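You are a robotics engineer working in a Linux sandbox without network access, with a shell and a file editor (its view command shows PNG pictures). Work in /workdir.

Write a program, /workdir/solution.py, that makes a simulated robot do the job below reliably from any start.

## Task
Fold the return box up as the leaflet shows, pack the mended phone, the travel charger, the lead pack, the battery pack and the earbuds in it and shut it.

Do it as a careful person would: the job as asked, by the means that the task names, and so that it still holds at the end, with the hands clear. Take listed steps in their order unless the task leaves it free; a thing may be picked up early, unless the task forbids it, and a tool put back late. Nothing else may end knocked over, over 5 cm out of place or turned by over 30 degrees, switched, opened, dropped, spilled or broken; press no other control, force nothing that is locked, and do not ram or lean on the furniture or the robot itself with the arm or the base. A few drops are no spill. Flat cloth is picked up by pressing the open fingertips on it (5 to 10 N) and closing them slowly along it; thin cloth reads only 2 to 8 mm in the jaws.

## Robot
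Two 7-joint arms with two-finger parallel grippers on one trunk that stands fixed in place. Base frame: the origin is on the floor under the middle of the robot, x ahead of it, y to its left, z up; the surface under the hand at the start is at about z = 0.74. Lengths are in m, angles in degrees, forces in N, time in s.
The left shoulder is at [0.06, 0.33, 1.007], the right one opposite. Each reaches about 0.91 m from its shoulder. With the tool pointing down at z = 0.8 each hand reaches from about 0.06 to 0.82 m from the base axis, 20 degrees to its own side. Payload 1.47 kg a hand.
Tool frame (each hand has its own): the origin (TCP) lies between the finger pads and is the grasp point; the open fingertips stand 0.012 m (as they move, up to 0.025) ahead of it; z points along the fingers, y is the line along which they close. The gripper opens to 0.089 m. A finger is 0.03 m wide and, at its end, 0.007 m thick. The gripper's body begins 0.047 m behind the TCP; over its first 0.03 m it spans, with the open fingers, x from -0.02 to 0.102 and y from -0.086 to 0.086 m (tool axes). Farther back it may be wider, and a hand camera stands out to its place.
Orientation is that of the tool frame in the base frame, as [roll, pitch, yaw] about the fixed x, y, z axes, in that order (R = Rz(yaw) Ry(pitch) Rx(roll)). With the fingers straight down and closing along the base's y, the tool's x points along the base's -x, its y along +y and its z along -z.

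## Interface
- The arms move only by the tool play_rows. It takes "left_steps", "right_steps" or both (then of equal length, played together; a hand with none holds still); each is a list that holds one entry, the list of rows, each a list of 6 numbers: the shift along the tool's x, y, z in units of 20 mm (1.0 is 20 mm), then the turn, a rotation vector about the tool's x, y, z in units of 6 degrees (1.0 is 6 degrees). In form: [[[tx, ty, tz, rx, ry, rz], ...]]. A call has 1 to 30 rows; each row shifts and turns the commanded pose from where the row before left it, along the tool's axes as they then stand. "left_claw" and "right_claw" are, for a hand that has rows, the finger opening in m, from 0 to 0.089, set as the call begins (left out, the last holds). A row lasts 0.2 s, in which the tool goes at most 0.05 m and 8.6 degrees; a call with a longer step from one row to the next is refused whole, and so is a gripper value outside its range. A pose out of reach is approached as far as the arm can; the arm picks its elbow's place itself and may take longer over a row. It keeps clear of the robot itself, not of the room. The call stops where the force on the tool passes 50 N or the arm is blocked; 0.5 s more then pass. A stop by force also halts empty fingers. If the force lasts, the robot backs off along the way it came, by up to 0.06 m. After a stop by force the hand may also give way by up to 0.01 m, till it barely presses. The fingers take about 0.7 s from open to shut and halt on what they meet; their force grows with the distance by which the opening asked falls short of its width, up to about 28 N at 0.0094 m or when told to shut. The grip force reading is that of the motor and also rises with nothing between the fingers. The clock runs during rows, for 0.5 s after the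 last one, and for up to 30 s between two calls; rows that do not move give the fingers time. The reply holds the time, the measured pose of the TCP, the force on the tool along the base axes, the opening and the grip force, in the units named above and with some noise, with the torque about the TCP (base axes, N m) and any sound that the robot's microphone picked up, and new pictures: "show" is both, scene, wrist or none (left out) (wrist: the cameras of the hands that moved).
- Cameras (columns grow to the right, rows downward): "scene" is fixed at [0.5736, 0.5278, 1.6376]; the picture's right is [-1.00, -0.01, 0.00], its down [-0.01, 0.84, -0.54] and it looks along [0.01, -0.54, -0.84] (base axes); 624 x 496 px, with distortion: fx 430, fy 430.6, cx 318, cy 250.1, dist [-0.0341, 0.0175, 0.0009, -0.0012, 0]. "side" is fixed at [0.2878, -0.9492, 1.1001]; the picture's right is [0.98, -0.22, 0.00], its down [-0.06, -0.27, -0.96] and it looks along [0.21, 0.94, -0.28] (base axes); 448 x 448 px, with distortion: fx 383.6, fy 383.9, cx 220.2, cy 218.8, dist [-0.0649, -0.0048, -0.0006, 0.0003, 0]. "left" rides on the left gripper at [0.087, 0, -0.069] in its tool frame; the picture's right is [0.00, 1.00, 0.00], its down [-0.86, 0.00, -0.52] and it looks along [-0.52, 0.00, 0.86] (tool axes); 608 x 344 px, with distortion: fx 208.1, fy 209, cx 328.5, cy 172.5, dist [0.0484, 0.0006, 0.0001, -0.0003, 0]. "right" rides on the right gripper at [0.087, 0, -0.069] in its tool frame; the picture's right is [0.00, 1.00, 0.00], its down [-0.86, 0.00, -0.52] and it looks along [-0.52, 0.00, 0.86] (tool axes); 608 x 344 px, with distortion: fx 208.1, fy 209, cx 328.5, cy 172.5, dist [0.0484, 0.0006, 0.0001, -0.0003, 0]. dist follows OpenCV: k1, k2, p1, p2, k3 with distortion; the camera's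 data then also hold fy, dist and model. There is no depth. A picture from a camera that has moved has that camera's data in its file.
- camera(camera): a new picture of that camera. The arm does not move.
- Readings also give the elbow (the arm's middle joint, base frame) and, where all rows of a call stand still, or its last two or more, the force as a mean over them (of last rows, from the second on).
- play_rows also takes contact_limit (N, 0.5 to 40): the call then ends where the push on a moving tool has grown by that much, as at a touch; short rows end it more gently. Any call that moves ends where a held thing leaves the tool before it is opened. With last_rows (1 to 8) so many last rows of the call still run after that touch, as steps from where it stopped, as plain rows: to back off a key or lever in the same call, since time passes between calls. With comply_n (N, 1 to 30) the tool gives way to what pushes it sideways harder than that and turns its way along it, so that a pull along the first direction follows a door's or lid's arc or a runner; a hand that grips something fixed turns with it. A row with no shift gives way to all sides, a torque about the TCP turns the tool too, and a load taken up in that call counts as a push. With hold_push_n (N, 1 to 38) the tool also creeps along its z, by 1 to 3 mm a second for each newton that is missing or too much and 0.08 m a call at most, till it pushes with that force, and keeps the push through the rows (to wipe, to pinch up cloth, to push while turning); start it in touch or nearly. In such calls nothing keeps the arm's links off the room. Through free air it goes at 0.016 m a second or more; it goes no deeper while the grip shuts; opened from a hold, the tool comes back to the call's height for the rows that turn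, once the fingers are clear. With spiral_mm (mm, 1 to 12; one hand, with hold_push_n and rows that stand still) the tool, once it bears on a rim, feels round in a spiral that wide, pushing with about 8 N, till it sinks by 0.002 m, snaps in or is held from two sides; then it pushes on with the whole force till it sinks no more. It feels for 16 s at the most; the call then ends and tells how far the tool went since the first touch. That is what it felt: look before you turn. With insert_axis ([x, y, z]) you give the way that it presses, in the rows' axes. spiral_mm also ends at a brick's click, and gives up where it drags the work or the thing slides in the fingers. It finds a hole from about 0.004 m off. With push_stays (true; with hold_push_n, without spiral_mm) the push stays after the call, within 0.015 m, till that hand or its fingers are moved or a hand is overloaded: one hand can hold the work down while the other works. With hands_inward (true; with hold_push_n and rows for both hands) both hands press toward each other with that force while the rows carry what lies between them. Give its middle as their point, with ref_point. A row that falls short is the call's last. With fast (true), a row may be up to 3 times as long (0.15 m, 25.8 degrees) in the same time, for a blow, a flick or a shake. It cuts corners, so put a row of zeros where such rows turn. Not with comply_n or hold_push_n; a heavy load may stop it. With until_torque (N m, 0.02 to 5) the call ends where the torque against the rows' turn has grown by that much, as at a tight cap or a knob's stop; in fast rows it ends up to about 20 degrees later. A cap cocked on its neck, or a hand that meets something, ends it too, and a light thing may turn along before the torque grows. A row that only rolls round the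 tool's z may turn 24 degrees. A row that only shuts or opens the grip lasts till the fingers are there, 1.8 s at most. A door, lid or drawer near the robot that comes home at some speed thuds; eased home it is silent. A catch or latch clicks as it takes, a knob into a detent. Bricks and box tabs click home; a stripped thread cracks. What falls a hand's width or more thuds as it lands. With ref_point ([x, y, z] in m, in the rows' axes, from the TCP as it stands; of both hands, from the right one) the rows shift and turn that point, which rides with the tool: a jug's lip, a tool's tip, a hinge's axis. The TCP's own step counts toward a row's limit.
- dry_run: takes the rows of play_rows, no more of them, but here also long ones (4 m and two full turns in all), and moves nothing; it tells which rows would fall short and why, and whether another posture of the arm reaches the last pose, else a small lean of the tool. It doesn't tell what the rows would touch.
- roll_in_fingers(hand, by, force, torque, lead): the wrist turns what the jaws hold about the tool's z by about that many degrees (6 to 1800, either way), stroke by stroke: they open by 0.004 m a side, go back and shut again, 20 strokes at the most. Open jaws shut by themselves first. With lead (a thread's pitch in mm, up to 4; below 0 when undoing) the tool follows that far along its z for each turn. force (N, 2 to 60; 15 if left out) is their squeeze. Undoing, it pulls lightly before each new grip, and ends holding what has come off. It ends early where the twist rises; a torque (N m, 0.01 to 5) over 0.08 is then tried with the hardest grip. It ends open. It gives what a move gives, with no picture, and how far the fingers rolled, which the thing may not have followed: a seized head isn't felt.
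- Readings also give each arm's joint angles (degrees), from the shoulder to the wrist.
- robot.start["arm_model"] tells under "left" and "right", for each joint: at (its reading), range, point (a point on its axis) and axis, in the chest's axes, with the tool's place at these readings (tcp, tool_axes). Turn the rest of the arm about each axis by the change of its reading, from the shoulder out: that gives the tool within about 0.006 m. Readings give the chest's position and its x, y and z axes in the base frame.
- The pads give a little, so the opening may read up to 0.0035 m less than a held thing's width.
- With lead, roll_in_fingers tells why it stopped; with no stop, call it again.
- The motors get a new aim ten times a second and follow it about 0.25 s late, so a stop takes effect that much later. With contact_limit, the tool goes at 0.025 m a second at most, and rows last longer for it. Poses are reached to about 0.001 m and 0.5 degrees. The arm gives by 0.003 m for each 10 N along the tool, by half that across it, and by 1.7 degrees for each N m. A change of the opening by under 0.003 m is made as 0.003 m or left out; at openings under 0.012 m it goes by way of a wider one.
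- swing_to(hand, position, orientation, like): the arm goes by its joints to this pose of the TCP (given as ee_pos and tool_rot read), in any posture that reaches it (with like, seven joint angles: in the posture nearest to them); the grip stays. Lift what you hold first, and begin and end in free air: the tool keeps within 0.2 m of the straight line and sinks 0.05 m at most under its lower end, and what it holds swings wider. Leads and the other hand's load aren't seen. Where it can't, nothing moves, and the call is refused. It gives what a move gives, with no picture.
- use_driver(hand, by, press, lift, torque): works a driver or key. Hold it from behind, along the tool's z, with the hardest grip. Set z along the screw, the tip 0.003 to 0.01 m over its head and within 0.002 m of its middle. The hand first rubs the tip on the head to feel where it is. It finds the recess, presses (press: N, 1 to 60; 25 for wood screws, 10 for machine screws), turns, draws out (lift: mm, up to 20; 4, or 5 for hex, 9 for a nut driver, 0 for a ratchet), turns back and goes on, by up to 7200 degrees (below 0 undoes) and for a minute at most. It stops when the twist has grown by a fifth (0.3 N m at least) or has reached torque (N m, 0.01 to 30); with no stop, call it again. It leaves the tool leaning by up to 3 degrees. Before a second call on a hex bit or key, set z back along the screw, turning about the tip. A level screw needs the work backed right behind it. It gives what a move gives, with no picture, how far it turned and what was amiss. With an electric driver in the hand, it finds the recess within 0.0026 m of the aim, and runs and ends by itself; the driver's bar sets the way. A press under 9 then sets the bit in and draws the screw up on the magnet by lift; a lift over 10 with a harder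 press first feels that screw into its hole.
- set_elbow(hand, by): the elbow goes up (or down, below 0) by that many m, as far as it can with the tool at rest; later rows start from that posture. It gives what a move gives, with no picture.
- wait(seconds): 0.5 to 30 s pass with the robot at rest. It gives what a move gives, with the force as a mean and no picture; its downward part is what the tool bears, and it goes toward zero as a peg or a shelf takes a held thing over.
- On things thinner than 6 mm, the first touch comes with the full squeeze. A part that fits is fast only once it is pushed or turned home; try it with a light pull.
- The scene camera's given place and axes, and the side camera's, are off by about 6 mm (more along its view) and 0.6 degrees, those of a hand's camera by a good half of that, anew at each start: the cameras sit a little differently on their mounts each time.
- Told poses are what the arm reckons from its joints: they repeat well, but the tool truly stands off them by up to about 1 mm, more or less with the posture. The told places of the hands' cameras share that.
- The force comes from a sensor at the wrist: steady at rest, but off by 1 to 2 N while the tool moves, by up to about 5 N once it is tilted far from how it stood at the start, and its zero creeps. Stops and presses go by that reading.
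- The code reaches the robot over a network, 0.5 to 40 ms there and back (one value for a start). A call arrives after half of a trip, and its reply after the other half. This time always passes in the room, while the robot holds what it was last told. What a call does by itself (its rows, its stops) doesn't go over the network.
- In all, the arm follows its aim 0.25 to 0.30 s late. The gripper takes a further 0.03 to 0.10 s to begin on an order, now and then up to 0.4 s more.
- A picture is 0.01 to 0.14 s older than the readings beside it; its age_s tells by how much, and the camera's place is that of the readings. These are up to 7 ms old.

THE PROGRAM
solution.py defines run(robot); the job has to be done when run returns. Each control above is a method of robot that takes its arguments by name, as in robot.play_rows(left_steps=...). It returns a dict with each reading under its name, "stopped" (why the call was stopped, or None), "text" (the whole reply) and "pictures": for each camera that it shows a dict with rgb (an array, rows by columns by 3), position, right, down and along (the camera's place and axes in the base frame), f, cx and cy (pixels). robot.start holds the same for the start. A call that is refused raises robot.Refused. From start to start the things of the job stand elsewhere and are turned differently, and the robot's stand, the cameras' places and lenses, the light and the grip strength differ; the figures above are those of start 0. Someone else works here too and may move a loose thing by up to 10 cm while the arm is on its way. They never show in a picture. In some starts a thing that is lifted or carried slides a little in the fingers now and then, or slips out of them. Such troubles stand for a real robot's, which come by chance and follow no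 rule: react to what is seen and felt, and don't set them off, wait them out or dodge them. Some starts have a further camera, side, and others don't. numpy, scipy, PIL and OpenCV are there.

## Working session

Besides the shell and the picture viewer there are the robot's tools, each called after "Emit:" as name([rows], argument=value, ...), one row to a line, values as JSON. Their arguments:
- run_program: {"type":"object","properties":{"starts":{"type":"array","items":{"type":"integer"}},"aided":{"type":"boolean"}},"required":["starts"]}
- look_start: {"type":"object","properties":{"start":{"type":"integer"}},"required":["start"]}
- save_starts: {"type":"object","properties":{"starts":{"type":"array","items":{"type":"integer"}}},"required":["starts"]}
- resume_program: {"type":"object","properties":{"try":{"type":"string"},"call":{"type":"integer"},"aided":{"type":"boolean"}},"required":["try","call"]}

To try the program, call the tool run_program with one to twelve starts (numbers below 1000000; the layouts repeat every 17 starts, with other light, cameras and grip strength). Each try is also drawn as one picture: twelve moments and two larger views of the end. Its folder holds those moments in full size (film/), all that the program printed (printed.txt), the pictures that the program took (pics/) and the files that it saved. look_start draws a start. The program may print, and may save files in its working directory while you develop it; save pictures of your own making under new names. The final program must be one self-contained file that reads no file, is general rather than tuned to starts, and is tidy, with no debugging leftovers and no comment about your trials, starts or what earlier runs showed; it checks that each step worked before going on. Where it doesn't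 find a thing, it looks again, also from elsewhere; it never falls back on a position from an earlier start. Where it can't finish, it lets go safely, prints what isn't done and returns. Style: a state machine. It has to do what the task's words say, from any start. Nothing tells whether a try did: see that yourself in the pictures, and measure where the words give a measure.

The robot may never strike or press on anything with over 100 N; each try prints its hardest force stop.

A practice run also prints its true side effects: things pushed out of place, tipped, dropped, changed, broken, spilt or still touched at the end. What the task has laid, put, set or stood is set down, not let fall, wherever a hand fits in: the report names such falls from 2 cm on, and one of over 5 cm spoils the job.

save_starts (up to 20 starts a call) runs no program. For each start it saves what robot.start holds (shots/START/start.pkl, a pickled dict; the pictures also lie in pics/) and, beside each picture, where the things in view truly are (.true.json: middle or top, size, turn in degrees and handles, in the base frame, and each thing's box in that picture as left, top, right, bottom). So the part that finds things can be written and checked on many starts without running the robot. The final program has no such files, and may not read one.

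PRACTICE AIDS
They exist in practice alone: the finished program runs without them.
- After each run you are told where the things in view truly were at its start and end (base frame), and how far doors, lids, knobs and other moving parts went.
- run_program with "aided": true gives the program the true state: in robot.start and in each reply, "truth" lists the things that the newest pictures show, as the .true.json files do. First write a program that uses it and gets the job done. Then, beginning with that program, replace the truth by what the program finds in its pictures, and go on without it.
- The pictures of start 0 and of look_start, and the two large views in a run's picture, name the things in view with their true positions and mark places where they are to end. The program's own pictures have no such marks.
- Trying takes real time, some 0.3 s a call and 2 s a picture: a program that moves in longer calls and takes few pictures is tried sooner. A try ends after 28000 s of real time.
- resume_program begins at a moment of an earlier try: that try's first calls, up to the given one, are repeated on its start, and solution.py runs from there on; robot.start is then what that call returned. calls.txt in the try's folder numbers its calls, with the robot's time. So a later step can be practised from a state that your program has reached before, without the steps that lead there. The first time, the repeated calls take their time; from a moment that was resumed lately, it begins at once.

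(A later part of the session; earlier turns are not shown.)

```bash
cd /workdir && sed -n 330,610p src/h_job.py
```

```text
        if self.folds.get('front wall', 0) < 25:
            self.raise_front_wall()
            self.bend_inner_wall()
        elif self.tries['pressing the tabs'] or self.tries['front wall'] % 2:
            self.straddle_front_wall()
        else:
            self.follow('left', astride(-125, 62), astride(-50, 62), step=10)
            self.bend_inner_wall()
        self.roll_inner_wall()
        self.click_tabs()
        return State.LOOK

    def raise_front_wall(self):
        """Kinks the wall by its edge so that the edge stays up, then pushes it upright."""
        hand, crease, *_, preload, _ = FOLDS['front wall']

        def arc(angle, shortening, shift):
            radius = crease.span - shortening
            return shifted(crease.at(radius * cos(angle), radius * sin(angle)), shift)

        self.track(ignoring=FRONT_PANELS[1:] if self.tries['front wall'] > 1 else ())
        shift, zero = self.engage(hand, crease, preload)
        self.follow(hand, *(arc(angle, np.interp(angle, (0, 5, 12, 20, 26, 30), (0, 1, 4, 8, 12, 19)), shift)
                            for angle in (2, 5, 8, 12, 16, 20, 23, 26, 28, 30)), pause=4)
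        self.follow(hand, arc(20, 0, 0), crease.at(crease.span + 11, 28), pause=2)
        self.track(ignoring=FRONT_PANELS)
        shift, zero = self.engage(hand, crease, 6, level=1.5)
        self.follow(hand, *(arc(angle, np.interp(angle, (0, 12, 22, 29, 38, 50), (0, 6, 12, 19, 23.5, 26.5)),
                                shift * np.interp(angle, (12, 29), (1, 0)))
                            for angle in (3, 7, 12, 17, 22, 26, 29, 29, 33, 38, 44, 50, 60, 70, 80, 90, 100, 108)), pause=2)
        if length(self.felt(hand) - zero) < 0.8:
            raise Trouble('the front wall does not come up')
        self.track(ignoring=FRONT_PANELS)

    def bend_inner_wall(self):
        """Begins the roll with shut jaws, as an open fingertip would curl."""
        self.follow('left', astride(-40, 62), astride(-35, 52), astride(-31, 43), step=5)
        self.arms.wait(3)
        self.follow('left', astride(-31, 50), astride(-31, 58), pause=1)
        self.follow('left', astride(-31, 58, 55), jaws=55, pause=2)

    def straddle_front_wall(self):
        """Pushes a curled wall that has sprung back upright again, with the other finger over the inner wall."""
        wide = astride(-16, 70, 88, 22)
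        self.arms.go('left', self.arms.above('left', 100), jaws=88)
        self.follow('left', shifted(wide, 50 * UP), wide, astride(2, 70, 88, 22), step=20)

    def roll_inner_wall(self):
        """Closes the jaws on both walls. They close low down and rise as they do, which helps the tabs over the floor."""
        def pinch(*stages):
            for u, height, opening, lean in stages:
                self.follow('left', astride(u, height, opening, lean), jaws=opening, pause=2)
                if self.felt('left')[2] > 30:
                    raise Trouble('the inner wall does not go down')

        pinch((-25, 60, 46, 20), (-22, 48, 45, 15), (-22, 36, 42, 8), (-24, 25, 40, 3), (-25, 15, 40, 0))
        for _ in range(3):
            pinch((-28, 8, 37, 0), (-34, 6, 30, 0), (-42, 6.5, 22, 0), (-48, 8, 16, 0), (-52, 10, 12, 0))
            self.follow('left', astride(-58.5, 12), jaws=0, pause=4)
            if 5 < self.arms.opening('left') < 12.5:
                return
        raise Trouble('the inner wall does not close up')

    def click_tabs(self):
        """Presses the wall's top while the jaws ease off, so that the tabs slide over their slots and drop in."""
        self.arms.go('right', self.arms.above('right', 70), free=True)
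        self.follow('right', raised(WALL_PRESS, 70), WALL_PRESS)
        self.arms.press('right', 35)
        self.tries['pressing the tabs'] += 1
        for opening in (11, 14, 0, 11, 14):
            if not self.arms.clicks:
                self.follow('left', jaws=opening, pause=3)
        self.follow('left', jaws=36, pause=3)
        self.arms.go('left', self.arms.above('left', 100), free=True)
        self.arms.go('right', self.arms.above('right', 100), free=True)

    def raise_lid(self):
        """Takes the lid by a wing and swings it up far enough for the back wall to stay raised."""
        start = self.folds.get('back wall', 0)
        hold = WALL_PRESS if self.packed else FLOOR_HOLD
        self.together({'right': [raised(hold, height) for height in (90, 25, 11, 5)],
                       'left': [raised(lifted_wing(start, 90), 170), lifted_wing(start, 50)]}, {'right': 0, 'left': 30})
        self.arms.press('right', 15)
        self.follow('left', lifted_wing(start, 20), lifted_wing(start), pause=1)
        if not 0.3 < self.arms.squeeze('left') < 6:
            raise Trouble('the wing is not between the fingers')
        self.follow('left', *(lifted_wing(angle) for angle in np.linspace(start, 84, 11)))
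        self.arms.wait(2)
        self.follow('left', *(lifted_wing(angle) for angle in (72, 60, 50, 42)))
        self.follow('left', jaws=30, pause=3)
        self.follow('left', lifted_wing(42, 50), fingertip((100, 130, 170), attitude(0)))
        return State.LOOK

    def slide(self):
        """Takes the box by its left side and slides it to where the next step can be done."""
        self.tries['slide', self.step.name] += 1
        self.tries['slid after', self.step.name] = self.tries[self.step.name]
        self.follow('left', shifted(SIDE_GRIP, 60 * UP), jaws=30)
        self.arms.go('right', REST['right'])
        self.follow('left', SIDE_GRIP, pause=1)
        if not 0.3 < self.arms.squeeze('left') < 6:
            raise Trouble('the side is not between the fingers')
        way = [planar(*values) for values in np.linspace(place_of(self.box), place_of(self.place), 6)]
        self.arms.go('left', *(shifted(box @ SIDE_GRIP, UP) for box in way), step=12, pause=1)
        self.box = self.place
        self.follow('left', jaws=30, pause=3)
        return State.LOOK

    # ------------------------------------------------------------ carrying things

    def others(self, name):
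        return {other: pose for other, pose in self.things.items() if other != name}

    def blocks_beside(self, name):
        return [thing_block(*entry) for entry in self.others(name).items()]

    def plan(self, name, source, goals, grips=None):
        blocks = self.blocks_beside(name) + box_blocks(self.box, self.folds)
        return plan_transfer(grips or flat_grips(name), source, goals, self.bench, blocks)

    def free_spots(self, name):
        card = box_points(self.folds)
        zone = np.r_[self.zone, carry(self.box, card), carry(self.place, card)]
        return parking_goals(name, self.things[name], self.box, zone, self.bench, self.blocks_beside(name))

    def parking_plan(self, name):
        return self.plan(name, self.things[name], self.free_spots(name))

    def packing_plan(self, name):
        """Straight into the box, or first to a spot where the thing can be taken with a better grip."""
        berths = [(0, self.box @ berth_of(name) @ planar(0, 0, turn)) for turn in (0, 180)]
        direct = self.plan(name, self.things[name], berths)
        if direct.cost < 20 or self.tries['carry', name] > 2:
            return direct
        first = self.parking_plan(name)
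        return first if first.cost + self.plan(name, first.goal, berths).cost + 5 < direct.cost else direct

    def park(self):
        self.tries['park', self.step.name] += 1
        name = in_the_way(self.zone, self.loose_things())[0]
        return self.convey(name, self.approach(name, self.parking_plan))

    def pack(self):
        name = next(name for name in THINGS if name not in self.packed)
        self.search([name])
        if name not in self.things:
            self.doubts[name] = self.box[:3, 3]
            raise Trouble(f'the {name} is not in sight')
        return self.convey(name, self.approach(name, self.packing_plan))

    def retrieve(self):
        """Takes a thing that has fallen in, on or against the box, and lays it flat on the bench."""
        name, source = self.stray, self.things[self.stray]
        self.tries['troubles'] += 1
        goals = [(cost, goal @ laid_over(name, source)) for cost, goal in self.free_spots(name)]
        transfer = self.plan(name, source, goals, list(stray_grips(name, source, 8 * self.tries['missed', name])))
        self.hover(transfer, source, max(HOVER_HEIGHT, heights_of(name, source)[1] + 10))
        return self.convey(name, transfer)

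    def hover(self, transfer, source, height):
        hand, tool = transfer.hand, drawn_back(source @ transfer.grip.pose)
        self.lift(TRAVEL_HEIGHT)
        self.arms.go(OTHER[hand], ASIDE[OTHER[hand]])
        self.arms.go(hand, raised(tool, TRAVEL_HEIGHT), raised(tool, height), jaws=transfer.grip.opening, pause=2, free=True)

    def approach(self, name, plan_for):
        """Brings the open jaws over a thing, following it if it turns out to lie elsewhere. Returns the plan."""
        self.doubts[name] = self.things[name][:3, 3]
        for _ in range(4):
            transfer, known = plan_for(name), self.things[name]
            hand = transfer.hand
            self.hover(transfer, known, HOVER_HEIGHT)
            seen = find_thing([self.view(hand)], name, self.may_lie_at, self.things)
            if seen is None:
                self.arms.go(hand, self.arms.above(hand, 120), pause=2, free=True)
                seen = find_thing([self.view(hand)], name, self.may_lie_at, self.things)
            if seen is None:
                del self.things[name]
                raise Trouble(f'the {name} is not where it was')
            self.things[name] = min((seen @ planar(0, 0, turn) for turn in (0, 180)), key=lambda pose: length(pose - known))
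            away, turned = mismatch(known, seen)
            if away < 8 and turned < 10:
                self.arms.go(hand, *(raised(drawn_back(self.things[name] @ transfer.grip.pose), height) for height in (45, 0)))
                return transfer
        raise Trouble(f'the {name} does not lie still')

    def convey(self, name, transfer):
        """Picks a thing up from under the open jaws and sets it down at the goal of a plan."""
        _, hand, grip, goal = transfer
        self.tries['carry', name] += 1
        source = self.things.pop(name)
        self.doubts[name] = source[:3, 3]
        if self.arms.go(hand, drawn_back(source @ grip.pose), source @ grip.pose, contact_limit=6):
            self.arms.go(hand, self.arms.aim[hand] @ frame((0, 0, -2)))
        is_down = length((self.arms.aim[hand] - source @ grip.pose)[:3, 3]) < 22
        if not is_down or abs(self.arms.squeeze(hand) - grip.width) > min(8, grip.width / 4):
            self.tries['missed', name] += 1
            raise Trouble(f'the {name} is not between the fingers')
        tool = self.arms.aim[hand]
        held = inverse(source) @ tool
        way = plan_way(name, transfer._replace(grip=grip._replace(pose=held)), source, self.box, self.folds, self.bench)
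        try:
            self.bring(hand, way, goal @ held, tool)
        finally:
            self.doubts[name] = self.arms.pose(hand)[:3, 3]
        self.things[name] = goal
        if self.is_in_berth(name, goal):
            self.packed.add(name)
        elif tilt_of(source) < 1:
            del self.doubts[name]
        return State.LOOK

    def bring(self, hand, way, end, start):
        """Carries a load along a way and sets it down at the end; where that fails, back at the start."""
        width = self.arms.opening(hand)
        try:
            self.arms.go(hand, *way, pause=2, free=True, holding=True)
            self.set_down(hand, end, width)
        except Slipped:
            raise
        except Trouble:
            reached = np.argmin([length((pose - self.arms.aim[hand])[:2, 3]) for pose in way])
            self.arms.go(hand, *way[reached::-1], free=True, holding=True)
            self.set_down(hand, start, width)
            self.doubts.update({name: self.things[name][:3, 3] for name in self.packed})
            raise

    def set_down(self, hand, tool, width):
        """Lowers a load until it rests, and lets go if that is where it should."""
        self.arms.go(hand, shifted(tool, 50 * UP), shifted(tool, 26 * UP), holding=True)
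        for limit in (3, 7):
            self.arms.go(hand, shifted(tool, -1.5 * UP), contact_limit=limit, holding=True)
            if (self.arms.pose(hand) - tool)[2, 3] < 12:
                break
        else:
            raise Trouble('something is in the way of the load')
        if abs(self.arms.opening(hand) - width) > 6:
            raise Slipped('the load left the fingers')
        self.arms.go(hand, jaws=width + 5, pause=3)
        away = drawn_back(self.arms.aim[hand])
        self.arms.go(hand, away, raised(away, 80), pause=1, free=True)

    # ------------------------------------------------------------ shutting

    def shut(self):
        """One hand pushes the lid over; the other keeps the box from sliding, then tucks the flap in."""
        self.together({'left': [lid_pusher(205, 175)], 'right': [tucker(-75, 120, -22)]},
                      {'left': 0, 'right': TUCK_OPENING})
        self.together({'left': [lid_pusher(205, 100), lid_pusher(195, 70)],
                       'right': [tucker(-75, 40, -22), tucker(-63.5, 40, -22)]})
        self.follow('left', *(lid_pusher(59.5 + 159 * cos(angle), 159 * sin(angle) - 25) for angle in range(40, 91, 10)))
        self.follow('left', *(on_lid(angle, radius) for angle, radius in
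                              ((10, 80), (20, 75), (30, 68), (40, 60), (50, 55), (56, 50), (60, 50))), pause=1)
        self.check_push('left', 15)
        hinge_u, _, hinge_height = LID_HINGE + rotation((0, -60, 0)) @ (0, 0, LID_DEPTH)
        self.follow('right', tucker(-90, 45, -22), tucker(-85, 78))
        self.follow('right', *(tucker(hinge_u - FLAP_DEPTH * sin(angle) - CARD / 2,
                                      max(54, hinge_height + FLAP_DEPTH * cos(angle) - 12))
                               for angle in (113, 122, 130, 138, 146, 154, 162)), pause=1)
        self.check_push('right', 20)
        for angle, u in ((66, -49), (72, -49), (78, -51)):
            self.together({'left': [on_lid(angle, 50)], 'right': [tucker(u, 54)]}, pause=1)
            self.check_push('left', 25)
        self.follow('right', tucker(-65, 56), tucker(-65, 85))
        self.follow('left', on_lid(84, 50))
        self.follow('right', tucker(-38, 85), tucker(-38, 65), tucker(-38, 56))
        self.arms.press('right', 12)
        self.follow('left', lid_pusher(0, 100, 25))
        self.arms.wait(8)
        return State.LOOK

    def check_push(self, hand, limit):
        if length(self.arms.force(hand)) > limit:
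            raise Trouble('the lid jams')


def run(robot):
    Job(robot).run()
```

```bash
cd /workdir && cat src/c_vision.py src/d_things.py
```

```text
# ---------------------------------------------------------------- pictures

WOOD_TINT = (0.26, -0.42)


def tint_of(rgb):
    """Colour without brightness: log(red / green) and log(blue / green)."""
    logs = np.log(rgb)
    return logs[..., ::2] - logs[..., 1:2]


def wood_colour(rgb):
    pixels = rgb[::4, ::4].reshape(-1, 3)
    pixels = pixels[(pixels[:, 1] > 45) & (pixels[:, 0] < 250)]
    tints, centre = tint_of(pixels), np.array(WOOD_TINT)
    for window in (0.2, 0.12, 0.08, 0.08):
        near = length(tints - centre, axis=1) < window
        if near.sum() < 50:
            return np.exp([WOOD_TINT[0], 0, WOOD_TINT[1]]) * np.median(rgb[..., 1]) * 0.7
        centre = np.median(tints[near], 0)
    return np.exp([centre[0], 0, centre[1]]) * np.median(pixels[near, 1])


def sample(image, pixels):
    pixels = pixels.astype(np.float32)
    return cv2.remap(image, pixels[..., 0], pixels[..., 1], cv2.INTER_LINEAR, borderMode=cv2.BORDER_REPLICATE)


def fill(mask, points, value=1):
    hull = cv2.convexHull(np.round(np.clip(points, -3000, 3000) * 16).astype(np.int32))
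    cv2.fillConvexPoly(mask, hull, value, cv2.LINE_8, 4)
    return mask


def disc(radius):
    return cv2.getStructuringElement(cv2.MORPH_ELLIPSE, (2 * radius + 1,) * 2)


class View:
    """A hand camera's picture, in colours relative to the bench's wood.

    `mount` is the correction of the camera's told place (shift, turn), shared by all its pictures.
    """

    def __init__(self, picture, tool, opening, mount):
        rgb = np.asarray(picture['rgb'], np.float32)[..., :3] + 1
        self.colour = cv2.GaussianBlur((rgb / wood_colour(rgb)).astype(np.float32), (0, 0), 0.6)
        self.white = self.colour[..., 2] - self.colour[..., 0]
        self.card = np.clip(self.white / self.colour[..., 0] * 4 - 2, -1, 1)
        self.red, self.blue = np.moveaxis(tint_of(self.colour), -1, 0)
        axes = np.transpose([picture['right'], picture['down'], picture['along']])
        self.told = frame(np.multiply(picture['position'], 1000) - BENCH_HEIGHT * UP,
                          Rotation.from_matrix(axes).as_matrix())
        self.focal = np.array([picture['f'], picture.get('fy', picture['f'])])
        self.centre = np.array([picture['cx'], picture['cy']])
        self.distortion = picture.get('dist', (0, 0, 0, 0, 0))
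        self.tool, self.mount = tool, mount
        self.fingers = np.zeros(rgb.shape[:2], np.uint8)
        for block in finger_blocks(opening):
            fill(self.fingers, self.project(carry(tool, block)))
        self.clear = 1 - cv2.dilate(self.fingers, disc(7))
        self.clear[:3] = self.clear[-12:] = self.clear[:, :3] = self.clear[:, -3:] = 0

    @property
    def camera(self):
        return self.told @ frame(self.mount[:3], rotation(self.mount[3:]))

    def project(self, points):
        local = carry(inverse(self.camera), points)
        x, y = np.moveaxis(np.clip(local[..., :2] / np.maximum(local[..., 2:], 1), -3, 3), -1, 0)
        k1, k2, p1, p2, k3 = self.distortion
        r2 = x * x + y * y
        radial = 1 + r2 * (k1 + r2 * (k2 + r2 * k3))
        return self.centre + self.focal * np.stack([
            x * radial + 2 * p1 * x * y + p2 * (r2 + 2 * x * x),
            y * radial + 2 * p2 * x * y + p1 * (r2 + 2 * y * y)], -1)

    def on_level(self, pixel, height):
        """The points at that height which show at pixels."""
        ray = cv2.undistortPoints(np.reshape((pixel - self.centre) / self.focal, (-1, 1, 2)),
                                  np.eye(3), np.array(self.distortion, float)).reshape(np.shape(pixel))
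        ray, eye = np.insert(ray, 2, 1, -1) @ self.camera[:3, :3].T, self.camera[:3, 3]
        return eye + ray * (height - eye[2]) / np.minimum(ray[..., 2:], -1e-3)

    def sees(self, points):
        return sample(self.clear, self.project(points)[None])[0] > 0

    def from_above(self, image):
        """The image laid out on the bench's grid, and where it tells anything."""
        pixels = self.project(GRID)
        return sample(image, pixels), sample(self.clear, pixels) > 0


CELL = 4.0
GRID_ORIGIN = np.array([100.0, -680.0, 0.0])
GRID = GRID_ORIGIN + CELL * np.moveaxis(np.mgrid[:230, :340, :1][..., 0], 0, -1)


def cells_of(points):
    """(column, row) on the bench's grid."""
    return ((points - GRID_ORIGIN) / CELL)[..., 1::-1]


# ---------------------------------------------------------------- seeing the box

def panel_outlines(box, folds):
    frames = panel_frames(folds)
    return [carry(box @ frames[name], np.insert(part.outline, 2, CARD / 2, 1)) for name, part in PANELS.items()]


def find_box(views, folds):
    """The box's rough pose, by laying its shape over the bench's white patches."""
    total, count = 0, 0
    for view in views:
        white, seen = view.from_above(view.card)
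        total, count = total + white * seen, count + seen
    white = (total / np.maximum(count, 1)).astype(np.float32)
    half, best = 80, (0, None)
    padded = np.pad(white, half)
    for yaw in range(-60, 61, 3):
        shape = np.zeros((2 * half + 1,) * 2, np.uint8)
        for outline in panel_outlines(planar(0, 0, yaw), folds):
            fill(shape, outline[:, 1::-1] / CELL + half)
        shape = cv2.morphologyEx(shape, cv2.MORPH_CLOSE, disc(1))
        ring = cv2.dilate(shape, disc(5)) - shape
        template = (shape / shape.sum() - ring / ring.sum()).astype(np.float32) / 2
        _, score, _, (column, row) = cv2.minMaxLoc(cv2.matchTemplate(padded, template, cv2.TM_CCORR))
        if score > best[0]:
            best = score, planar(*GRID[row, column, :2], yaw)
    return best[1] if best[0] > 0.4 else None


def outline_samples(name):
    """Points along a panel's outline, their outward normals, and which of them lie on creases."""
    part = PANELS[name]
    points, normals = [], []
    for start, end in zip(part.outline, np.roll(part.outline, -1, 0)):
        span = length(end - start)
        normal = unit((end - start) @ [[0, 1], [-1, 0]])
        normal *= np.sign(normal @ (start - part.outline.mean(0)))
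        for along in np.linspace(4, span - 4, int(span / 6)):
            points.append(np.r_[start + (end - start) * along / span, CARD / 2])
            normals.append(np.r_[normal, 0])
    points, normals = np.array(points), np.array(normals)
    joined = [other for key, other in PANELS.items() if key == part.parent or other.parent == name]
    return points, normals, np.any([within(other.outline, points + normals / 2) for other in joined], 0)


SAMPLES = {name: outline_samples(name) for name in PANELS}
PANEL_NAMES = list(PANELS)


def first_hit(frames, eye, targets):
    """The index of the first panel on the ray from the eye through each target, or -1."""
    nearest, which = np.full(len(targets), np.inf), np.full(len(targets), -1)
    for index, (name, part) in enumerate(PANELS.items()):
        back = inverse(frames[name])
        start = carry(back, eye)
        rays = carry(back, targets) - start
        share = (CARD / 2 - start[2]) / np.where(abs(rays[:, 2]) < 1e-6, 1e-6, rays[:, 2])
        hit = (share > 0) & (share < nearest) & within(part.outline, start + rays * share[:, None])
        nearest[hit], which[hit] = share[hit], index
    return which


def visible_outline(view, box, folds, names):
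    """Where the named panels should show white against something else.

    Returns each point's panel, its flat coordinates, its pixel and the outward normal in the picture.
    """
    frames, eye = panel_frames(folds), carry(inverse(box), view.camera[:3, 3])
    parts = []
    for name in names:
        points, normals, creased = SAMPLES[name]
        rays = unit(carry(inverse(frames[name]), eye) - points)
        across = unit(np.cross(np.cross(UP, normals), rays))
        across *= np.sign(np.sum(across * normals, 1, keepdims=True))
        flat = points + CARD / 2 * np.where(creased[:, None], across, np.sign(rays[:, 2:]) * UP)
        cut_shows = ~creased & (np.sum(rays * normals, 1) > 0.6)
        turn = frames[name][:3, :3].T
        parts.append((np.full(len(flat), PANEL_NAMES.index(name)), flat, carry(frames[name], flat),
                      across @ turn, np.cross(UP, normals) @ turn, cut_shows, abs(rays[:, 2]) > 0.2))
    index, flat, point, across, along, cut_shows, steep = map(np.concatenate, zip(*parts))
    inside, *outside = np.split(first_hit(frames, eye, np.concatenate([point + k * across for k in (-2.5, 2, 5)])), 3)
    pixel, ahead, beside = view.project(carry(box, [point, point + along, point + across]))
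    normal = unit((ahead - pixel) @ [[0, 1], [-1, 0]])
    normal *= np.sign(np.sum(normal * (beside - pixel), 1, keepdims=True))
    keep = steep & (inside == index) & ((np.max(outside, 0) < 0) | (cut_shows & (point[:, 2] > 10)))
    keep &= sample(view.clear, pixel[None])[0] > 0
    return index[keep], flat[keep], pixel[keep], normal[keep]


def snap(image, pixel, normal, reach):
    """How far along each normal the image falls most steeply, and whether it clearly does."""
    if not len(pixel):
        return np.zeros(0), np.zeros(0, bool)
    steps = np.arange(-reach - 1.5, reach + 1.6, 0.5)
    line = pixel[:, None] + steps[:, None] * normal[:, None]
    tangent = (normal @ [[0, 1], [-1, 0]])[:, None]
    profile = sum(sample(image, line + side * tangent) for side in (-1.2, 0, 1.2)) / 3
    drop = profile[:, :-4] - profile[:, 4:]
    rows, peak = np.arange(len(drop)), 1 + np.argmax(drop[:, 1:-1], 1)
    before, top, after = (drop[rows, peak + k] for k in (-1, 0, 1))
    fine = np.clip((after - before) / np.maximum(4 * top - 2 * before - 2 * after, 1e-6), -0.5, 0.5)
    return steps[peak + 2] + fine / 2, (top > 0.13) & (top >= before) & (top >= after)


def fit_box(views, box, folds, reaches, names=PANELS, mounts=()):
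    """Fits the box's pose, and the given camera mounts, to the named panels' outlines."""
    frames = np.array([panel_frames(folds)[name] for name in PANELS])
    for reach in reaches:
        marks = []
        for view in views:
            index, flat, pixel, normal = visible_outline(view, box, folds, names)
            offset, found = snap(view.white, pixel, normal, reach)
            points = carry(frames[index], flat[:, None])[:, 0]
            marks.append((points[found], (pixel + offset[:, None] * normal)[found], normal[found]))
        start = np.concatenate([place_of(box), *mounts])

        def adopt(values):
            for mount, new in zip(mounts, values[3:].reshape(-1, 6)):
                mount[:] = new
            return planar(*values[:3])

        def misfit(change):
            pose = adopt(start + change)
            errors = [np.sum((view.project(carry(pose, points)) - target) * normal, 1)
                      for view, (points, target, normal) in zip(views, marks)]
            return np.concatenate([change / 10, *(mount / (8, 8, 8, 0.8, 0.8, 0.8) for mount in mounts), *errors])

        box = adopt(start + least_squares(misfit, 0 * start, loss='cauchy', f_scale=reach / 4,
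                                          x_scale='jac', max_nfev=12, ftol=1e-4).x)
    return box


def agreement(views, box, folds, names=PANELS):
    """The share of the named panels' outlines that shows where it should."""
    found = np.concatenate([snap(view.white, *visible_outline(view, box, folds, names)[2:],
                                 round(500 / view.camera[2, 3] + 0.5))[1] for view in views])
    return found.sum() / max(len(found), 30)


def refit_box(views, box, folds, names=PANELS):
    """The box's pose if it lies within a finger's width of the given one, else None."""
    fits = [fit_box(views, box, folds, reaches, names) for reaches in ((4, 2), (12, 5, 2))]
    score, best = max(((agreement(views, fit, folds, names), fit) for fit in fits), key=lambda pair: pair[0])
    return best if score > 0.55 else None


def cover(views, box, folds):
    """How much more card than bench the pictures show inside the box's shape."""
    outlines, total = panel_outlines(box, folds), 0
    splits = np.cumsum([len(outline) for outline in outlines])[:-1]
    for view in views:
        shape = np.zeros_like(view.clear)
        for pixels in np.split(view.project(np.concatenate(outlines)), splits):
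            fill(shape, pixels)
        total += np.sum(view.card, where=shape & view.clear > 0)
    return total


def scan_places(views, box, folds, pitches):
    """The box's rough pose after it has been pushed about."""
    for pitch in pitches:
        steps = np.arange(-2, 3) * pitch
        box = max((box @ planar(*values) for values in corners(steps, steps, steps[1:-1] / 2)),
                  key=lambda pose: cover(views, pose, folds))
    return box


def scan_folds(views, box, folds, expected):
    """The angles of some creases that explain the pictures best; one that is about as expected counts as such."""
    def merit(angles):
        return cover(views, box, {**folds, **angles}) - 0.6 * sum(abs(angles[name] - expected[name]) for name in angles)

    results = []
    for angles in (expected, {name: folds.get(name, 0) for name in expected}):
        for spread, pitch in ((60, 12), (12, 3)):
            for name in expected:
                angles = max(({**angles, name: angle} for angle in angles[name] + np.arange(-spread, spread + 1, pitch)
                              if -45 * name.endswith('ear') - 3 < angle < max(expected[name], 87) + 10), key=merit)
        results.append(angles)
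    return {name: expected[name] if abs(angle - expected[name]) < 6.5 else angle
            for name, angle in max(results, key=merit).items()}


def measure_box(views, box, folds, expected):
    """The box's pose and its creases' angles after work on the expected ones, or None."""
    shapes = folds, {**folds, **expected}
    for pitches in ((8, 4, 2), (40, 20, 8, 4)):
        results = []
        for start in (box, *(scan_places(views, box, shape, pitches) for shape in shapes)):
            fit = refit_box(views, start, {**folds, **scan_folds(views, start, folds, expected)})
            if fit is not None:
                results.append((fit, {**folds, **scan_folds(views, fit, folds, expected)}))
        if results:
            return max(results, key=lambda result: cover(views, *result))
    return None


# ---------------------------------------------------------------- seeing the things

Sighting = namedtuple('Sighting', 'pose support share')


def contrast(view, name):
    """An image in which a thing is brighter than both the wood and the card."""
    if name == 'earbuds':
        return 1.1 * view.red + 0.7 * view.blue
    return view.colour @ np.float32({'mended phone': (-0.8, 0, 0.2), 'travel charger': (-0.8, 0, 0),
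                                     'lead pack': (2, -2, 0), 'battery pack': (-1, 0.3, 0)}[name])


def stain(view, name):
    """The pixels that have a thing's colour."""
    red, blue, bright = view.red, view.blue, view.colour[..., 1]
    return {
        'mended phone': (blue - red > 0.8) & (blue > 0.45) & (bright < 1.3),
        'travel charger': (bright < 0.7) & (blue > 0.17) & (blue - red < 0.85) & (red > -0.5),
        'earbuds': (red > -0.03) & (blue > 0.25),
        'lead pack': (red > 0.1) & (blue < 0.15),
        'battery pack': (red < -0.5) & (blue < 0.45),
    }[name].astype(np.uint8) * view.clear


def silhouette(view, name, pose):
    """Points on a thing's outline in the picture: in its own frame, as pixels, and their normals."""
    hull = HULLS[name]
    pixels = view.project(carry(pose, hull))
    order = cv2.convexHull(pixels.astype(np.float32), returnPoints=False).ravel()
    order = np.r_[order, order[0]]
    run = np.r_[0, np.cumsum(length(np.diff(pixels[order], axis=0), axis=1))]
    stations = np.linspace(0, run[-1], 64, endpoint=False)
    points, ahead = (np.stack([np.interp(stations + lead, run, axis) for axis in hull[order].T], 1)
                     for lead in (0, 0.1))
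    pixel, ahead = view.project(carry(pose, [points, ahead]))
    normal = unit((ahead - pixel) @ [[0, 1], [-1, 0]])
    return points, pixel, normal * np.sign(np.sum(normal * (pixel - pixel.mean(0)), 1, keepdims=True))


def fit_thing(view, name, place):
    """Fits the outline of a thing that lies flat to the picture's edges."""
    start = place = np.array(place, float)
    _, pixel, normal = silhouette(view, name, planar(*start))
    light = np.median(sample(view.colour[..., 0], (pixel + 6 * normal)[None]))
    image = contrast(view, name) * (1.3 if name == 'earbuds' else 1.2 / np.clip(light, 0.3, 1))
    for reach in (5, 3, 2, None):
        points, pixel, normal = silhouette(view, name, planar(*place))
        offset, found = snap(image, pixel, normal, reach or 2)
        shown = sample(view.clear, pixel[None])[0] > 0
        found &= shown
        if reach is None:
            return Sighting(planar(*place), found.sum() / max(shown.sum(), 1), shown.mean())
        target = (pixel + offset[:, None] * normal)[found]

        def misfit(change):
            pixels = view.project(carry(planar(*start + change), points[found]))
            return np.r_[np.sum((pixels - target) * normal[found], 1), change / 100]

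        place = start + least_squares(misfit, place - start, loss='cauchy', f_scale=reach / 3,
                                      x_scale='jac', max_nfev=10, ftol=1e-3).x


def best_match(view, name, spot):
    """The place and yaw near a spot at which a thing's outline parts the picture most sharply."""
    image = contrast(view, name)
    height = THINGS[name].size[2] / 2
    middle = view.project(spot + height * UP)
    scale = view.focal[0] / length(spot - view.camera[:3, 3])
    shifts = corners(*[np.linspace(-1, 1, 21) * scale * max(THINGS[name].size) * 0.3] * 2)
    best = -np.inf, None
    for yaw in range(0, 180, 10):
        _, pixel, normal = silhouette(view, name, shifted(planar(0, 0, yaw), spot))
        pixel, normal = pixel[::2] + shifts[:, None], normal[::2] * max(1.5, 2.5 * scale)
        drop = np.clip(sample(image, pixel - normal) - sample(image, pixel + normal), -0.3, 0.3)
        scores = np.where(sample(view.clear, pixel) > 0, drop, 0.08).mean(1)
        if scores.max() > best[0]:
            best = scores.max(), (*view.on_level(middle + shifts[scores.argmax()], height)[:2], yaw)
    return best[1]


def coloured_spots(view, name):
    """The points on the bench at which a picture shows a patch of a thing's colour and size."""
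    size = THINGS[name].size
    _, _, boxes, middles = cv2.connectedComponentsWithStats(
        cv2.morphologyEx(cv2.medianBlur(stain(view, name), 3), cv2.MORPH_CLOSE, disc(3)))
    for (_, _, wide, high, area), middle in zip(boxes[1:], middles[1:]):
        spot = view.on_level(middle, size[2] * 0.7)
        scale = view.focal[0] / ((spot - view.camera[:3, 3]) @ view.camera[:3, 2])
        if area > 0.08 * size[0] * size[1] * scale ** 2 and max(wide, high) < 2 * length(size) * scale:
            yield spot


def sightings(view, name, may_lie_at, hints):
    """Whatever in a picture has the colour and shape of a thing that lies flat on the bench."""
    coloured = stain(view, name)
    plain = (abs(view.red + 0.1) < 0.27) & (view.blue < 0.55) & (view.colour[..., 1] > 0.25) & (coloured == 0)
    for spot in (*coloured_spots(view, name), *(spot for spot in hints if view.sees(spot[None])[0])):
        if not may_lie_at(spot):
            continue
        sighting = fit_thing(view, name, best_match(view, name, spot * (1, 1, 0)))
        if sighting.support < 0.6 or sighting.share < 0.55:
            continue
        inside = fill(np.zeros_like(coloured), view.project(carry(sighting.pose, HULLS[name])))
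        ring = (cv2.dilate(inside, disc(6)) - cv2.dilate(inside, disc(3))) & view.clear
        rim = (cv2.dilate(inside, disc(3)) - cv2.erode(inside, disc(1))) & view.clear
        is_screen = name == 'travel charger' and stain(view, 'mended phone')[rim > 0].mean() > 0.15
        if coloured[inside & view.clear > 0].mean() > 0.1 and plain[ring > 0].mean() > 0.6 and not is_screen:
            yield sighting


def find_thing(views, name, may_lie_at, known):
    """A thing's pose: the nearest sighting among those that agree best, or None.

    `known` tells where things last lay. The phone's dark screen is easily taken for the charger.
    """
    hints = [known[name][:3, 3]] if name in known else []
    found = [(sighting, length(sighting.pose[:3, 3] - view.camera[:3, 3]))
             for view in views for sighting in sightings(view, name, may_lie_at, hints)]
    if name == 'travel charger' and 'mended phone' in known:
        phone = thing_block('mended phone', known['mended phone'])
        found = [entry for entry in found if gap(entry[0].pose[:3, 3], *phone) > 8]

    def merit(entry):
        votes = sum((other.support - 0.6) * other.share for other, _ in found
                    if mismatch(other.pose, entry[0].pose)[0] < 20)
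        return votes + entry[0].support * entry[0].share - entry[1] / 1000

    return max(found, key=merit)[0].pose if found else None


def edge_marks(kind):
    """Points along a thing's edges, about its middle, and the normals of the two faces that meet at each."""
    half, marks = np.divide(kind.size, 2) - kind.rounding[1], []
    for along, first, second in (np.roll(np.eye(3), shift, 0) for shift in range(3)):
        count = round(half @ along / 6)
        for a, b, share in corners((-1, 1), (-1, 1), (np.arange(count) + 0.5) / count * 1.8 - 0.9):
            marks.append(((share * along + a * first + b * second) * half, a * first, b * second))
    return np.swapaxes(marks, 0, 1)


def likeness(view, name, others):
    """An image that falls by about one across a thing's outline, and is NaN where it tells nothing."""
    clear = view.clear.copy()
    if name == 'travel charger':
        image = -2 * np.log(view.colour.max(-1))
        for other, pose in others.items():
            fill(clear, view.project(carry(pose, HULLS[other] * 1.1)), 0)
    else:
        image = np.zeros(clear.shape)
        patches = cv2.morphologyEx(cv2.medianBlur(stain(view, name), 3), cv2.MORPH_CLOSE, disc(4))
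        for contour in cv2.findContours(patches, cv2.RETR_EXTERNAL, cv2.CHAIN_APPROX_SIMPLE)[0]:
            fill(image, contour)
    return np.where(clear, cv2.GaussianBlur(image, (0, 0), 0.8), np.nan).astype(np.float32)


def outline_scores(view, image, name, poses, blur):
    """How well a thing's outline follows an image, for each of many poses of its middle.

    The charger is as dark as a shadow, or glints, so any step on any of its edges counts if it is sharp.
    """
    points, first, second = edge_marks(THINGS[name])
    rays = carry(inverse(poses), view.camera[None, :3, 3]) - points
    a, b = np.sum(rays * first, -1, keepdims=True), np.sum(rays * second, -1, keepdims=True)
    normals, on_rim = unit(np.sign(b) * (b * first - a * second)), a * b < 0
    points = points + normals * on_rim * THINGS[name].rounding[1]

    def step_over(reach):
        return np.subtract(*(sample(image, view.project(carry(poses, points + normals * out))) for out in (-reach, reach)))

    steps, counted = step_over(blur), on_rim
    if name == 'travel charger':
        sharp = np.clip(3 * abs(steps) - np.sign(steps) * step_over(3 * blur), 0, np.minimum(2 * abs(steps), 1))
        steps, counted = sharp / (1 + (on_rim[..., 0] & (steps < 0))), np.maximum(a, b) > 0
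    return np.mean(np.nan_to_num(steps, nan=0.25), 1, where=counted[..., 0])


def settled(middle, size):
    """A thing's pose, from that of its middle. It lies on a face unless that rises enough to rest on something."""
    axes, slopes = middle[:3, :3], middle[2, :3]
    upright = np.argmax(abs(slopes))
    if np.delete(size * abs(slopes), upright).sum() < 13:
        axes = Rotation.align_vectors([UP], [axes[:, upright] * np.sign(slopes[upright])])[0].as_matrix() @ axes
    return frame(middle[:3, 3], axes @ rotation((180 * (axes[2, 2] < -0.01), 0, 0))) @ frame(-size / 2 * UP)


def guesses_at(spots):
    """Middles and turns of a thing at the spots. Every other one lies on a face, and is yet to be lifted onto the bench."""
    count = len(spots)
    aslant = np.arange(count)[:, None] % 2
    turns = (Rotation.from_rotvec(CHANCE.normal(size=(count, 3)) * CHANCE.uniform(0, 0.5, (count, 1)) * aslant)
             * Rotation.from_rotvec(CHANCE.uniform(0, np.pi, (count, 1)) * UP)
             * Rotation.from_rotvec(np.resize(np.diag((1, 1, 0)) * np.pi / 2, (count, 3))))
    return (spots + CHANCE.uniform(-4, 4, (count, 3))) * np.where(aslant, 1, 1 - UP), turns


def find_stray(views, name, spots, others):
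    """The pose of a thing that lies in any way at one of the spots, or None. Guesses are bred until they fit."""
    size = np.array(THINGS[name].size)
    images = [likeness(view, name, others) for view in views]
    votes = sum(sample(cv2.GaussianBlur(np.nan_to_num(image), (0, 0), 8), view.project(spots[None]))[0]
                for view, image in zip(views, images))
    count, coarse, fine = (300, 2.7, 1.2) if name == 'travel charger' else (25, 6, 1.8)
    middles, turns = guesses_at(spots[CHANCE.choice(np.argsort(-votes)[:count], 15000)])
    for blur, kept in zip(np.geomspace(coarse, fine, 14), np.geomspace(400, 8, 14).astype(int)):
        poses = np.tile(np.eye(4), (len(middles), 1, 1))
        poses[:, :3, :3], poses[:, :3, 3] = turns.as_matrix(), middles
        lowest = carry(poses, HULLS[name] - size / 2 * UP)[..., 2].min(1)
        poses[:, 2, 3] += excess(1, lowest)
        scores = np.mean([outline_scores(*pair, name, poses, blur) for pair in zip(views, images)], 0)
        scores -= excess(lowest, CARD) / 400
        parents = np.resize(np.argsort(-scores)[:kept], 500 + 6 * kept)
        noise = CHANCE.normal(size=(len(parents), 6)) * CHANCE.uniform(0, kept ** 0.25 + 0.5, (len(parents), 1))
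        noise[:kept] = 0
        middles = poses[parents, :3, 3] + 0.7 * noise[:, :3]
        turns = Rotation.from_rotvec(noise[:, 3:] * 2 / size.max()) * turns[parents]
    return settled(poses[parents[0]], size) if scores.max() > 0.42 else None
```

```bash
cd /workdir && cat dbg.py | head -120; cat exp/short.py; cat res.py; cat t18.py
```

```text
# ================================================================ practice recorder (not part of the program)
import inspect, pickle, builtins, traceback
np.set_printoptions(precision=1, suppress=True, linewidth=200)
def say(*a):
    with open('log.txt', 'a') as f: builtins.print(*a, file=f)
def print(*a):
    say('PRINT', *a); builtins.print(*a)
class Recorder:
    def __init__(s, robot):
        s.r = robot; s.Refused = robot.Refused; s.start = robot.start; s.calls = []; s.truth = {}; s.fresh = set(); s.last = {}; s.jobs = {}
        s.keep('start', {}, robot.start)
    def box(s):
        b = s.truth.get('return box')
        if not b: return None
        return planar(b['centre'][0] * 1000, b['centre'][1] * 1000, (b['yaw'] + 180) % 180 - 90)
    def thing(s, n):
        t = s.truth[n]; return frame((t['centre'][0] * 1000, t['centre'][1] * 1000, (t['centre'][2] - t['size'][2] / 2) * 1000 - 740), rotation((0, 0, t['yaw'])))
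    def keep(s, name, args, o):
        s.last.update(o); tr = o.get('truth')
        if tr:
            if isinstance(tr, dict): tr = tr.get('things', tr)
            s.fresh = {t['name'] for t in tr}; s.truth.update({t['name']: t for t in tr})
        c = {**s.last, 'pictures': None, **o}
        c['pictures'] = {k: {**p, 'rgb': cv2.imencode('.png', np.asarray(p['rgb']))[1]} for k, p in (o.get('pictures') or {}).items()}
        s.calls.append((name, args, c, dict(s.truth)))
    def state(s):
        ab = lambda k: ''.join(w[0] for w in k.split()[2:]).upper()
        B = s.box()
        if B is None: return ''
        return '| ' + ' '.join(f"{ab(k)}{t['now']:.0f}" for k, t in s.truth.items() if 'now' in t and abs(t['now']) > 0.5 and k in s.fresh) + ' B(%.0f,%.0f,%.0f)' % tuple(place_of(B))
    def __getattr__(s, name):
        def call(**args):
            st = [f for f in inspect.stack(0)[1:] if not isinstance(f.frame.f_locals.get('self'), Arms) and not f.function.startswith('<') and f.function not in ('follow', 'together', 'g', 'view', 'lift', 'views_from')]
            o = getattr(s.r, name)(**args); s.keep(name, args, o)
            if name == 'camera': return o
            job = next((f.frame.f_locals['self'] for f in st if isinstance(f.frame.f_locals.get('self'), Job)), None)
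            B = getattr(job, 'box', None)
            if B is None: B = np.eye(4)
            msg = f"#{BASE + len(s.calls) - 1} {o['clock']:.0f}s {st[0].function}:{st[0].lineno}"
            for h in HANDS:
                if name == 'play_rows' and h + '_steps' not in args: continue
                P = frame(np.array(s.last[h + '_ee_pos']) * 1000 - (0, 0, 740), Rotation.from_euler('xyz', s.last[h + '_tool_rot'], degrees=True).as_matrix())
                w = s.last[h + '_width'] * 1000; p = carry(inverse(B) @ P, (0, 0, tip_depth(w))); F = B[:3, :3].T @ s.last[h + '_force']
                msg += f" {h[0].upper()}({p[0]:.0f},{p[1]:.0f},{p[2]:.1f}) F({F[0]:.0f},{F[1]:.0f},{F[2]:.0f})" + (f" w{w:.1f}" if w > 1 else '')
            extra = [l[:140] for l in o['text'].split('\n') if l and not l.startswith(('clock', 'left_', 'right_', 'chest', 'left joints allow', 'right joints allow', 'picture'))]
            if name != 'camera': say(msg, *extra, s.state())
            return o
        return call
    def dump(s):
        open('base.txt', 'w').write(str(BASE))
        pickle.dump(s.calls, open('calls.pkl', 'wb')); pickle.dump(s.jobs, open('jobs.pkl', 'wb'))
def true_folds():
    return {(k[11:].replace('lid ', '') if k != 'return box lid' else 'lid'): t['now'] for k, t in REC.truth.items() if 'now' in t}
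ASSIST = False
BASE = 0
def wrap(name, after):
    f = getattr(Job, name)
    def g(self, *a, **k):
        r = f(self, *a, **k)
        if REC.truth: after(self, r, *a)
        return r
    setattr(Job, name, g)
def _box(tag):
    def after(self, r, *a):
        e = place_of(inverse(REC.box()) @ self.box); tf = true_folds()
        bad = {k: (round(self.folds.get(k, 0)), round(v)) for k, v in tf.items() if abs(self.folds.get(k, 0) - v) > 8}
        say(f'  {tag} {self.step.name} err', e, {k: v for k, v in bad.items() if 'ear' not in k or abs(v[0] - v[1]) > 20}, '' if r is not False else 'FAILED')
        if ASSIST:
            if length(e[:2]) > 3 or abs(e[2]) > 1.5: say('  ASSIST box', tag, self.step.name, e); self.box = REC.box()
            if tag == 'locate':
                for k, (nom, least) in self.step.folds.items():
                    if (self.folds.get(k, 0) >= least) != (tf[k] >= least): say('  ASSIST fold', k, self.folds.get(k, 0), tf[k]); self.folds[k] = tf[k]
    return after
wrap('track', _box('track')); wrap('locate', _box('locate'))
def _things(self, r, *a):
    say('  things', {n[:4]: '%.0f,%.0f' % mismatch(p, REC.thing(n)) for n, p in self.things.items() if n in REC.truth})
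wrap('notice', _things)
wrap('convey', lambda self, r, name, p: say('  placed', name, place_of(inverse(REC.box()) @ REC.thing(name)), '%.1f %.0f' % mismatch(REC.box() @ berth_of(name), REC.thing(name)), 'tilt', REC.truth[name]['tilt']))
wrap('plan', lambda self, r, name, src, *g: say('  plan', name, f'{r.cost:.0f}', r.hand, r.grip.width, r.grip.opening, place_of(src), angles_of(src @ r.grip.pose, r.hand).round(), place_of(r.goal), angles_of(r.goal @ r.grip.pose, r.hand).round()))
_find_stray = find_stray
STRAYS = []
def find_stray(views, name, spots, others):
    P = _find_stray(views, name, spots, others); t = REC.truth.get(name)
    STRAYS.append((len(REC.calls) - 1, len(views), name, spots, others))
    pickle.dump(STRAYS, open('strays.pkl', 'wb'))
    if t:
        c = np.array(t['centre']) * 1000 - (0, 0, 740)
        say('  stray', name, len(views), 'at', carry(inverse(REC.box()), c).round(), 'tilt', t['tilt'], 'NONE' if P is None else f"e{(carry(P, HULLS[name]).mean(0) - c).round()} dyaw {(yaw_of(P) - t['yaw'] + 90) % 180 - 90:.0f} tilt {tilt_of(P):.0f}")
    return P
_choose = Job.choose
def choose(self):
    st = _choose(self)
    say('STATE', st.name, self.steps and self.step.name, 'call', BASE + len(REC.calls) - 1, f"{REC.last['clock']:.0f}s", place_of(self.box), '->' if st in (State.SLIDE, State.PARK) else '', place_of(self.place) if st in (State.SLIDE, State.PARK) else '', [np.round(REC.last[h + '_joint angles']).astype(int).tolist() for h in HANDS])
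    REC.jobs[BASE + len(REC.calls) - 1] = (st.name, pickle.dumps({k: (v.__dict__ if k == 'bench' else [t.name for t in v] if k == 'steps' else v) for k, v in self.__dict__.items() if k not in ('robot', 'arms', 'views')}))
    return st
Job.choose = choose
_run = run
def run(robot):
    global REC
    REC = Recorder(robot)
    try: _run(REC)
    except Exception: say(traceback.format_exc())
    finally: REC.dump()


STEPS[3:] = []
"""usage: res.py RUNDIR CALL [extra.py]: builds a solution.py that goes on from the LOOK that ended at that call"""
import sys, pickle, zlib, base64, subprocess
d,call=sys.argv[1],int(sys.argv[2])
st,blob=pickle.load(open(d+'/jobs.pkl','rb'))[call]
open('/tmp/resume.py','w').write(f'''
import zlib, base64
BASE = {call}
def survey(self):
    d = pickle.loads(zlib.decompress(base64.b64decode({base64.b64encode(zlib.compress(blob))!r})))
    b = Bench.__new__(Bench); b.__dict__ = d.pop('bench'); names = d.pop('steps')
    self.__dict__.update(d); self.bench = b; self.steps = [t for t in STEPS if t.name in names]
    if self.unchecked: self.tries[self.step.name] -= 1
    self.unchecked = False
    return State.LOOK
Job.survey = survey
''')
subprocess.run(['./build.sh','dbg.py','/tmp/resume.py']+sys.argv[3:])
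from off import *
import sys
d=sys.argv[1]; C=load(d); h=sys.argv[4] if len(sys.argv)>4 else 'left'
for k in range(int(sys.argv[2]),int(sys.argv[3])+1):
    n,a,o,t=C[k]
    if n=='camera': continue
    print(k,n,{x:(np.round(v[0],2).tolist() if x.endswith('steps') and len(v[0])<5 else len(v[0]) if x.endswith('steps') else v) for x,v in a.items()})
    print('   ',o['clock'],o[h+'_ee_pos'],o[h+'_tool_rot'],o[h+'_force'],o[h+'_wrist_torque'],o[h+'_joint angles'],o[h+'_elbow'], o['stopped'])
```

```bash
cd /workdir && grep -n "^#10[5-9] \|^#11[0-4] " runs/063_start127/log.txt | cut -c1-250; python3 t18.py runs/063_start127 108 113 | cut -c1-330
```

```text
100:#105 209s hold:1595 R(21,-49,2.6) F(2,-2,29) | RS86 RFE84 RBE81 LBE82 LFE89 B(405,102,4)
102:#108 212s engage:1612 L(-176,62,2.5) F(-0,-0,0) | RS86 RFE84 RBE81 LBE82 LFE89 B(405,102,4)
103:#109 213s engage:1614 L(-176,62,2.9) F(-0,0,-0) | RS86 RFE84 RBE81 LBE82 LFE89 B(405,102,4)
104:#110 214s bench_level:1601 L(-176,62,0.3) F(-0,0,0) | RS86 RFE84 RBE81 LBE82 LFE89 B(405,102,4)
105:#111 215s bench_level:1601 L(-176,62,0.2) F(-2,1,4) | RS86 RFE84 RBE81 LBE82 LFE89 B(405,102,4)
106:#112 216s engage:1621 L(-171,63,0.4) F(0,0,1) stops so far: 1, the hardest at 50 N stopped in row 3 (left hand): the force on the tool passed its limit at 50 N (the readings are from after the stop); the commanded pose is n | RS86 RFE84 RBE81 LBE
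108:#113 218s recover:1399 L(-170,63,169.8) F(-0,0,0) stops so far: 1, the hardest at 50 N | RS86 RFE84 RBE81 LBE82 LFE89 B(404,102,4)
109:#114 220s recover:1399 R(21,-50,168.5) F(1,0,-0) stops so far: 1, the hardest at 50 N | RS86 RFE84 RBE81 LBE82 LFE89 B(404,102,4)
108 play_rows {'contact_limit': 6, 'left_steps': [[0.01, -0.01, 1.35, 0.0, 0.0, -0.01]]}
    211.5 [0.2252, 0.1513, 0.7669] [180.0, 0.2, 94.0] [-0.4, -0.1, 0.0] [0.0, -0.05, 0.0] [12.3, -20.3, 45.8, 172.9, 35.3, 25.7, 117.8] [-0.0141, 0.3082, 1.2939] None
109 play_rows {'left_steps': [[0.0, 0.0, 0.0, 0.0, 0.0, 0.0], [0.0, 0.0, 0.0, 0.0, 0.0, 0.0], [0.0, 0.0, 0.0, 0.0, 0.0, 0.0]]}
    212.6 [0.2247, 0.1515, 0.7673] [179.9, 0.2, 93.9] [-0.2, 0.0, -0.1] [-0.02, -0.03, 0.0] [12.6, -20.6, 45.7, 173.0, 35.4, 25.8, 117.8] [-0.0151, 0.308, 1.294] None
110 play_rows {'left_steps': [[0.0, 0.0, 0.17, 0.0, 0.0, 0.0], [0.0, 0.0, 0.0, 0.0, 0.0, 0.0], [0.0, 0.0, 0.0, 0.0, 0.0, 0.0]]}
    213.7 [0.2247, 0.1515, 0.7647] [179.9, 0.2, 93.9] [-0.4, 0.1, 0.3] [-0.01, -0.05, 0.0] [12.3, -19.6, 46.2, 173.0, 35.3, 24.7, 118.0] [-0.0098, 0.307, 1.2951] None
111 play_rows {'left_steps': [[0.0, 0.0, 0.05, 0.0, 0.0, 0.0], [0.0, 0.0, 0.0, 0.0, 0.0, 0.0], [0.0, 0.0, 0.0, 0.0, 0.0, 0.0]]}
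    214.8 [0.2251, 0.1514, 0.7646] [180.0, 0.1, 93.9] [-1.9, 0.7, 3.7] [0.02, -0.01, 0.0] [12.0, -19.4, 46.2, 172.9, 35.0, 24.8, 118.0] [-0.0102, 0.3061, 1.2951] None
112 play_rows {'left_steps': [[0.0, 0.15, -0.04, 0.0, 0.0, -0.0], [-0.0, 0.39, 0.0, 0.0, 0.0, 0.0], [-0.0, -0.0, 0.0, 0.0, 0.0, 0.0], [-0.0, -0.0, 0.0, 0.0, 0.0, 0.0]]}
    215.9 [0.2296, 0.1527, 0.7648] [179.9, 0.1, 93.9] [0.0, 0.5, 1.3] [0.01, -0.03, 0.0] [11.0, -18.9, 45.9, 172.6, 34.2, 24.5, 117.6] [-0.0059, 0.304, 1.2962] stopped in row 3 (left hand): the force on the tool passed its limit at 50 N (the readings are from after the stop); the commanded pose is now the measured one
113 play_rows {'left_steps': 7}
    217.8 [0.2302, 0.1528, 0.9342] [179.8, 0.3, 93.9] [-0.2, 0.0, 0.0] [-0.02, -0.02, 0.01] [13.2, -52.8, 28.7, 159.0, 23.9, 71.4, 117.5] [-0.146, 0.3531, 1.221] None
```

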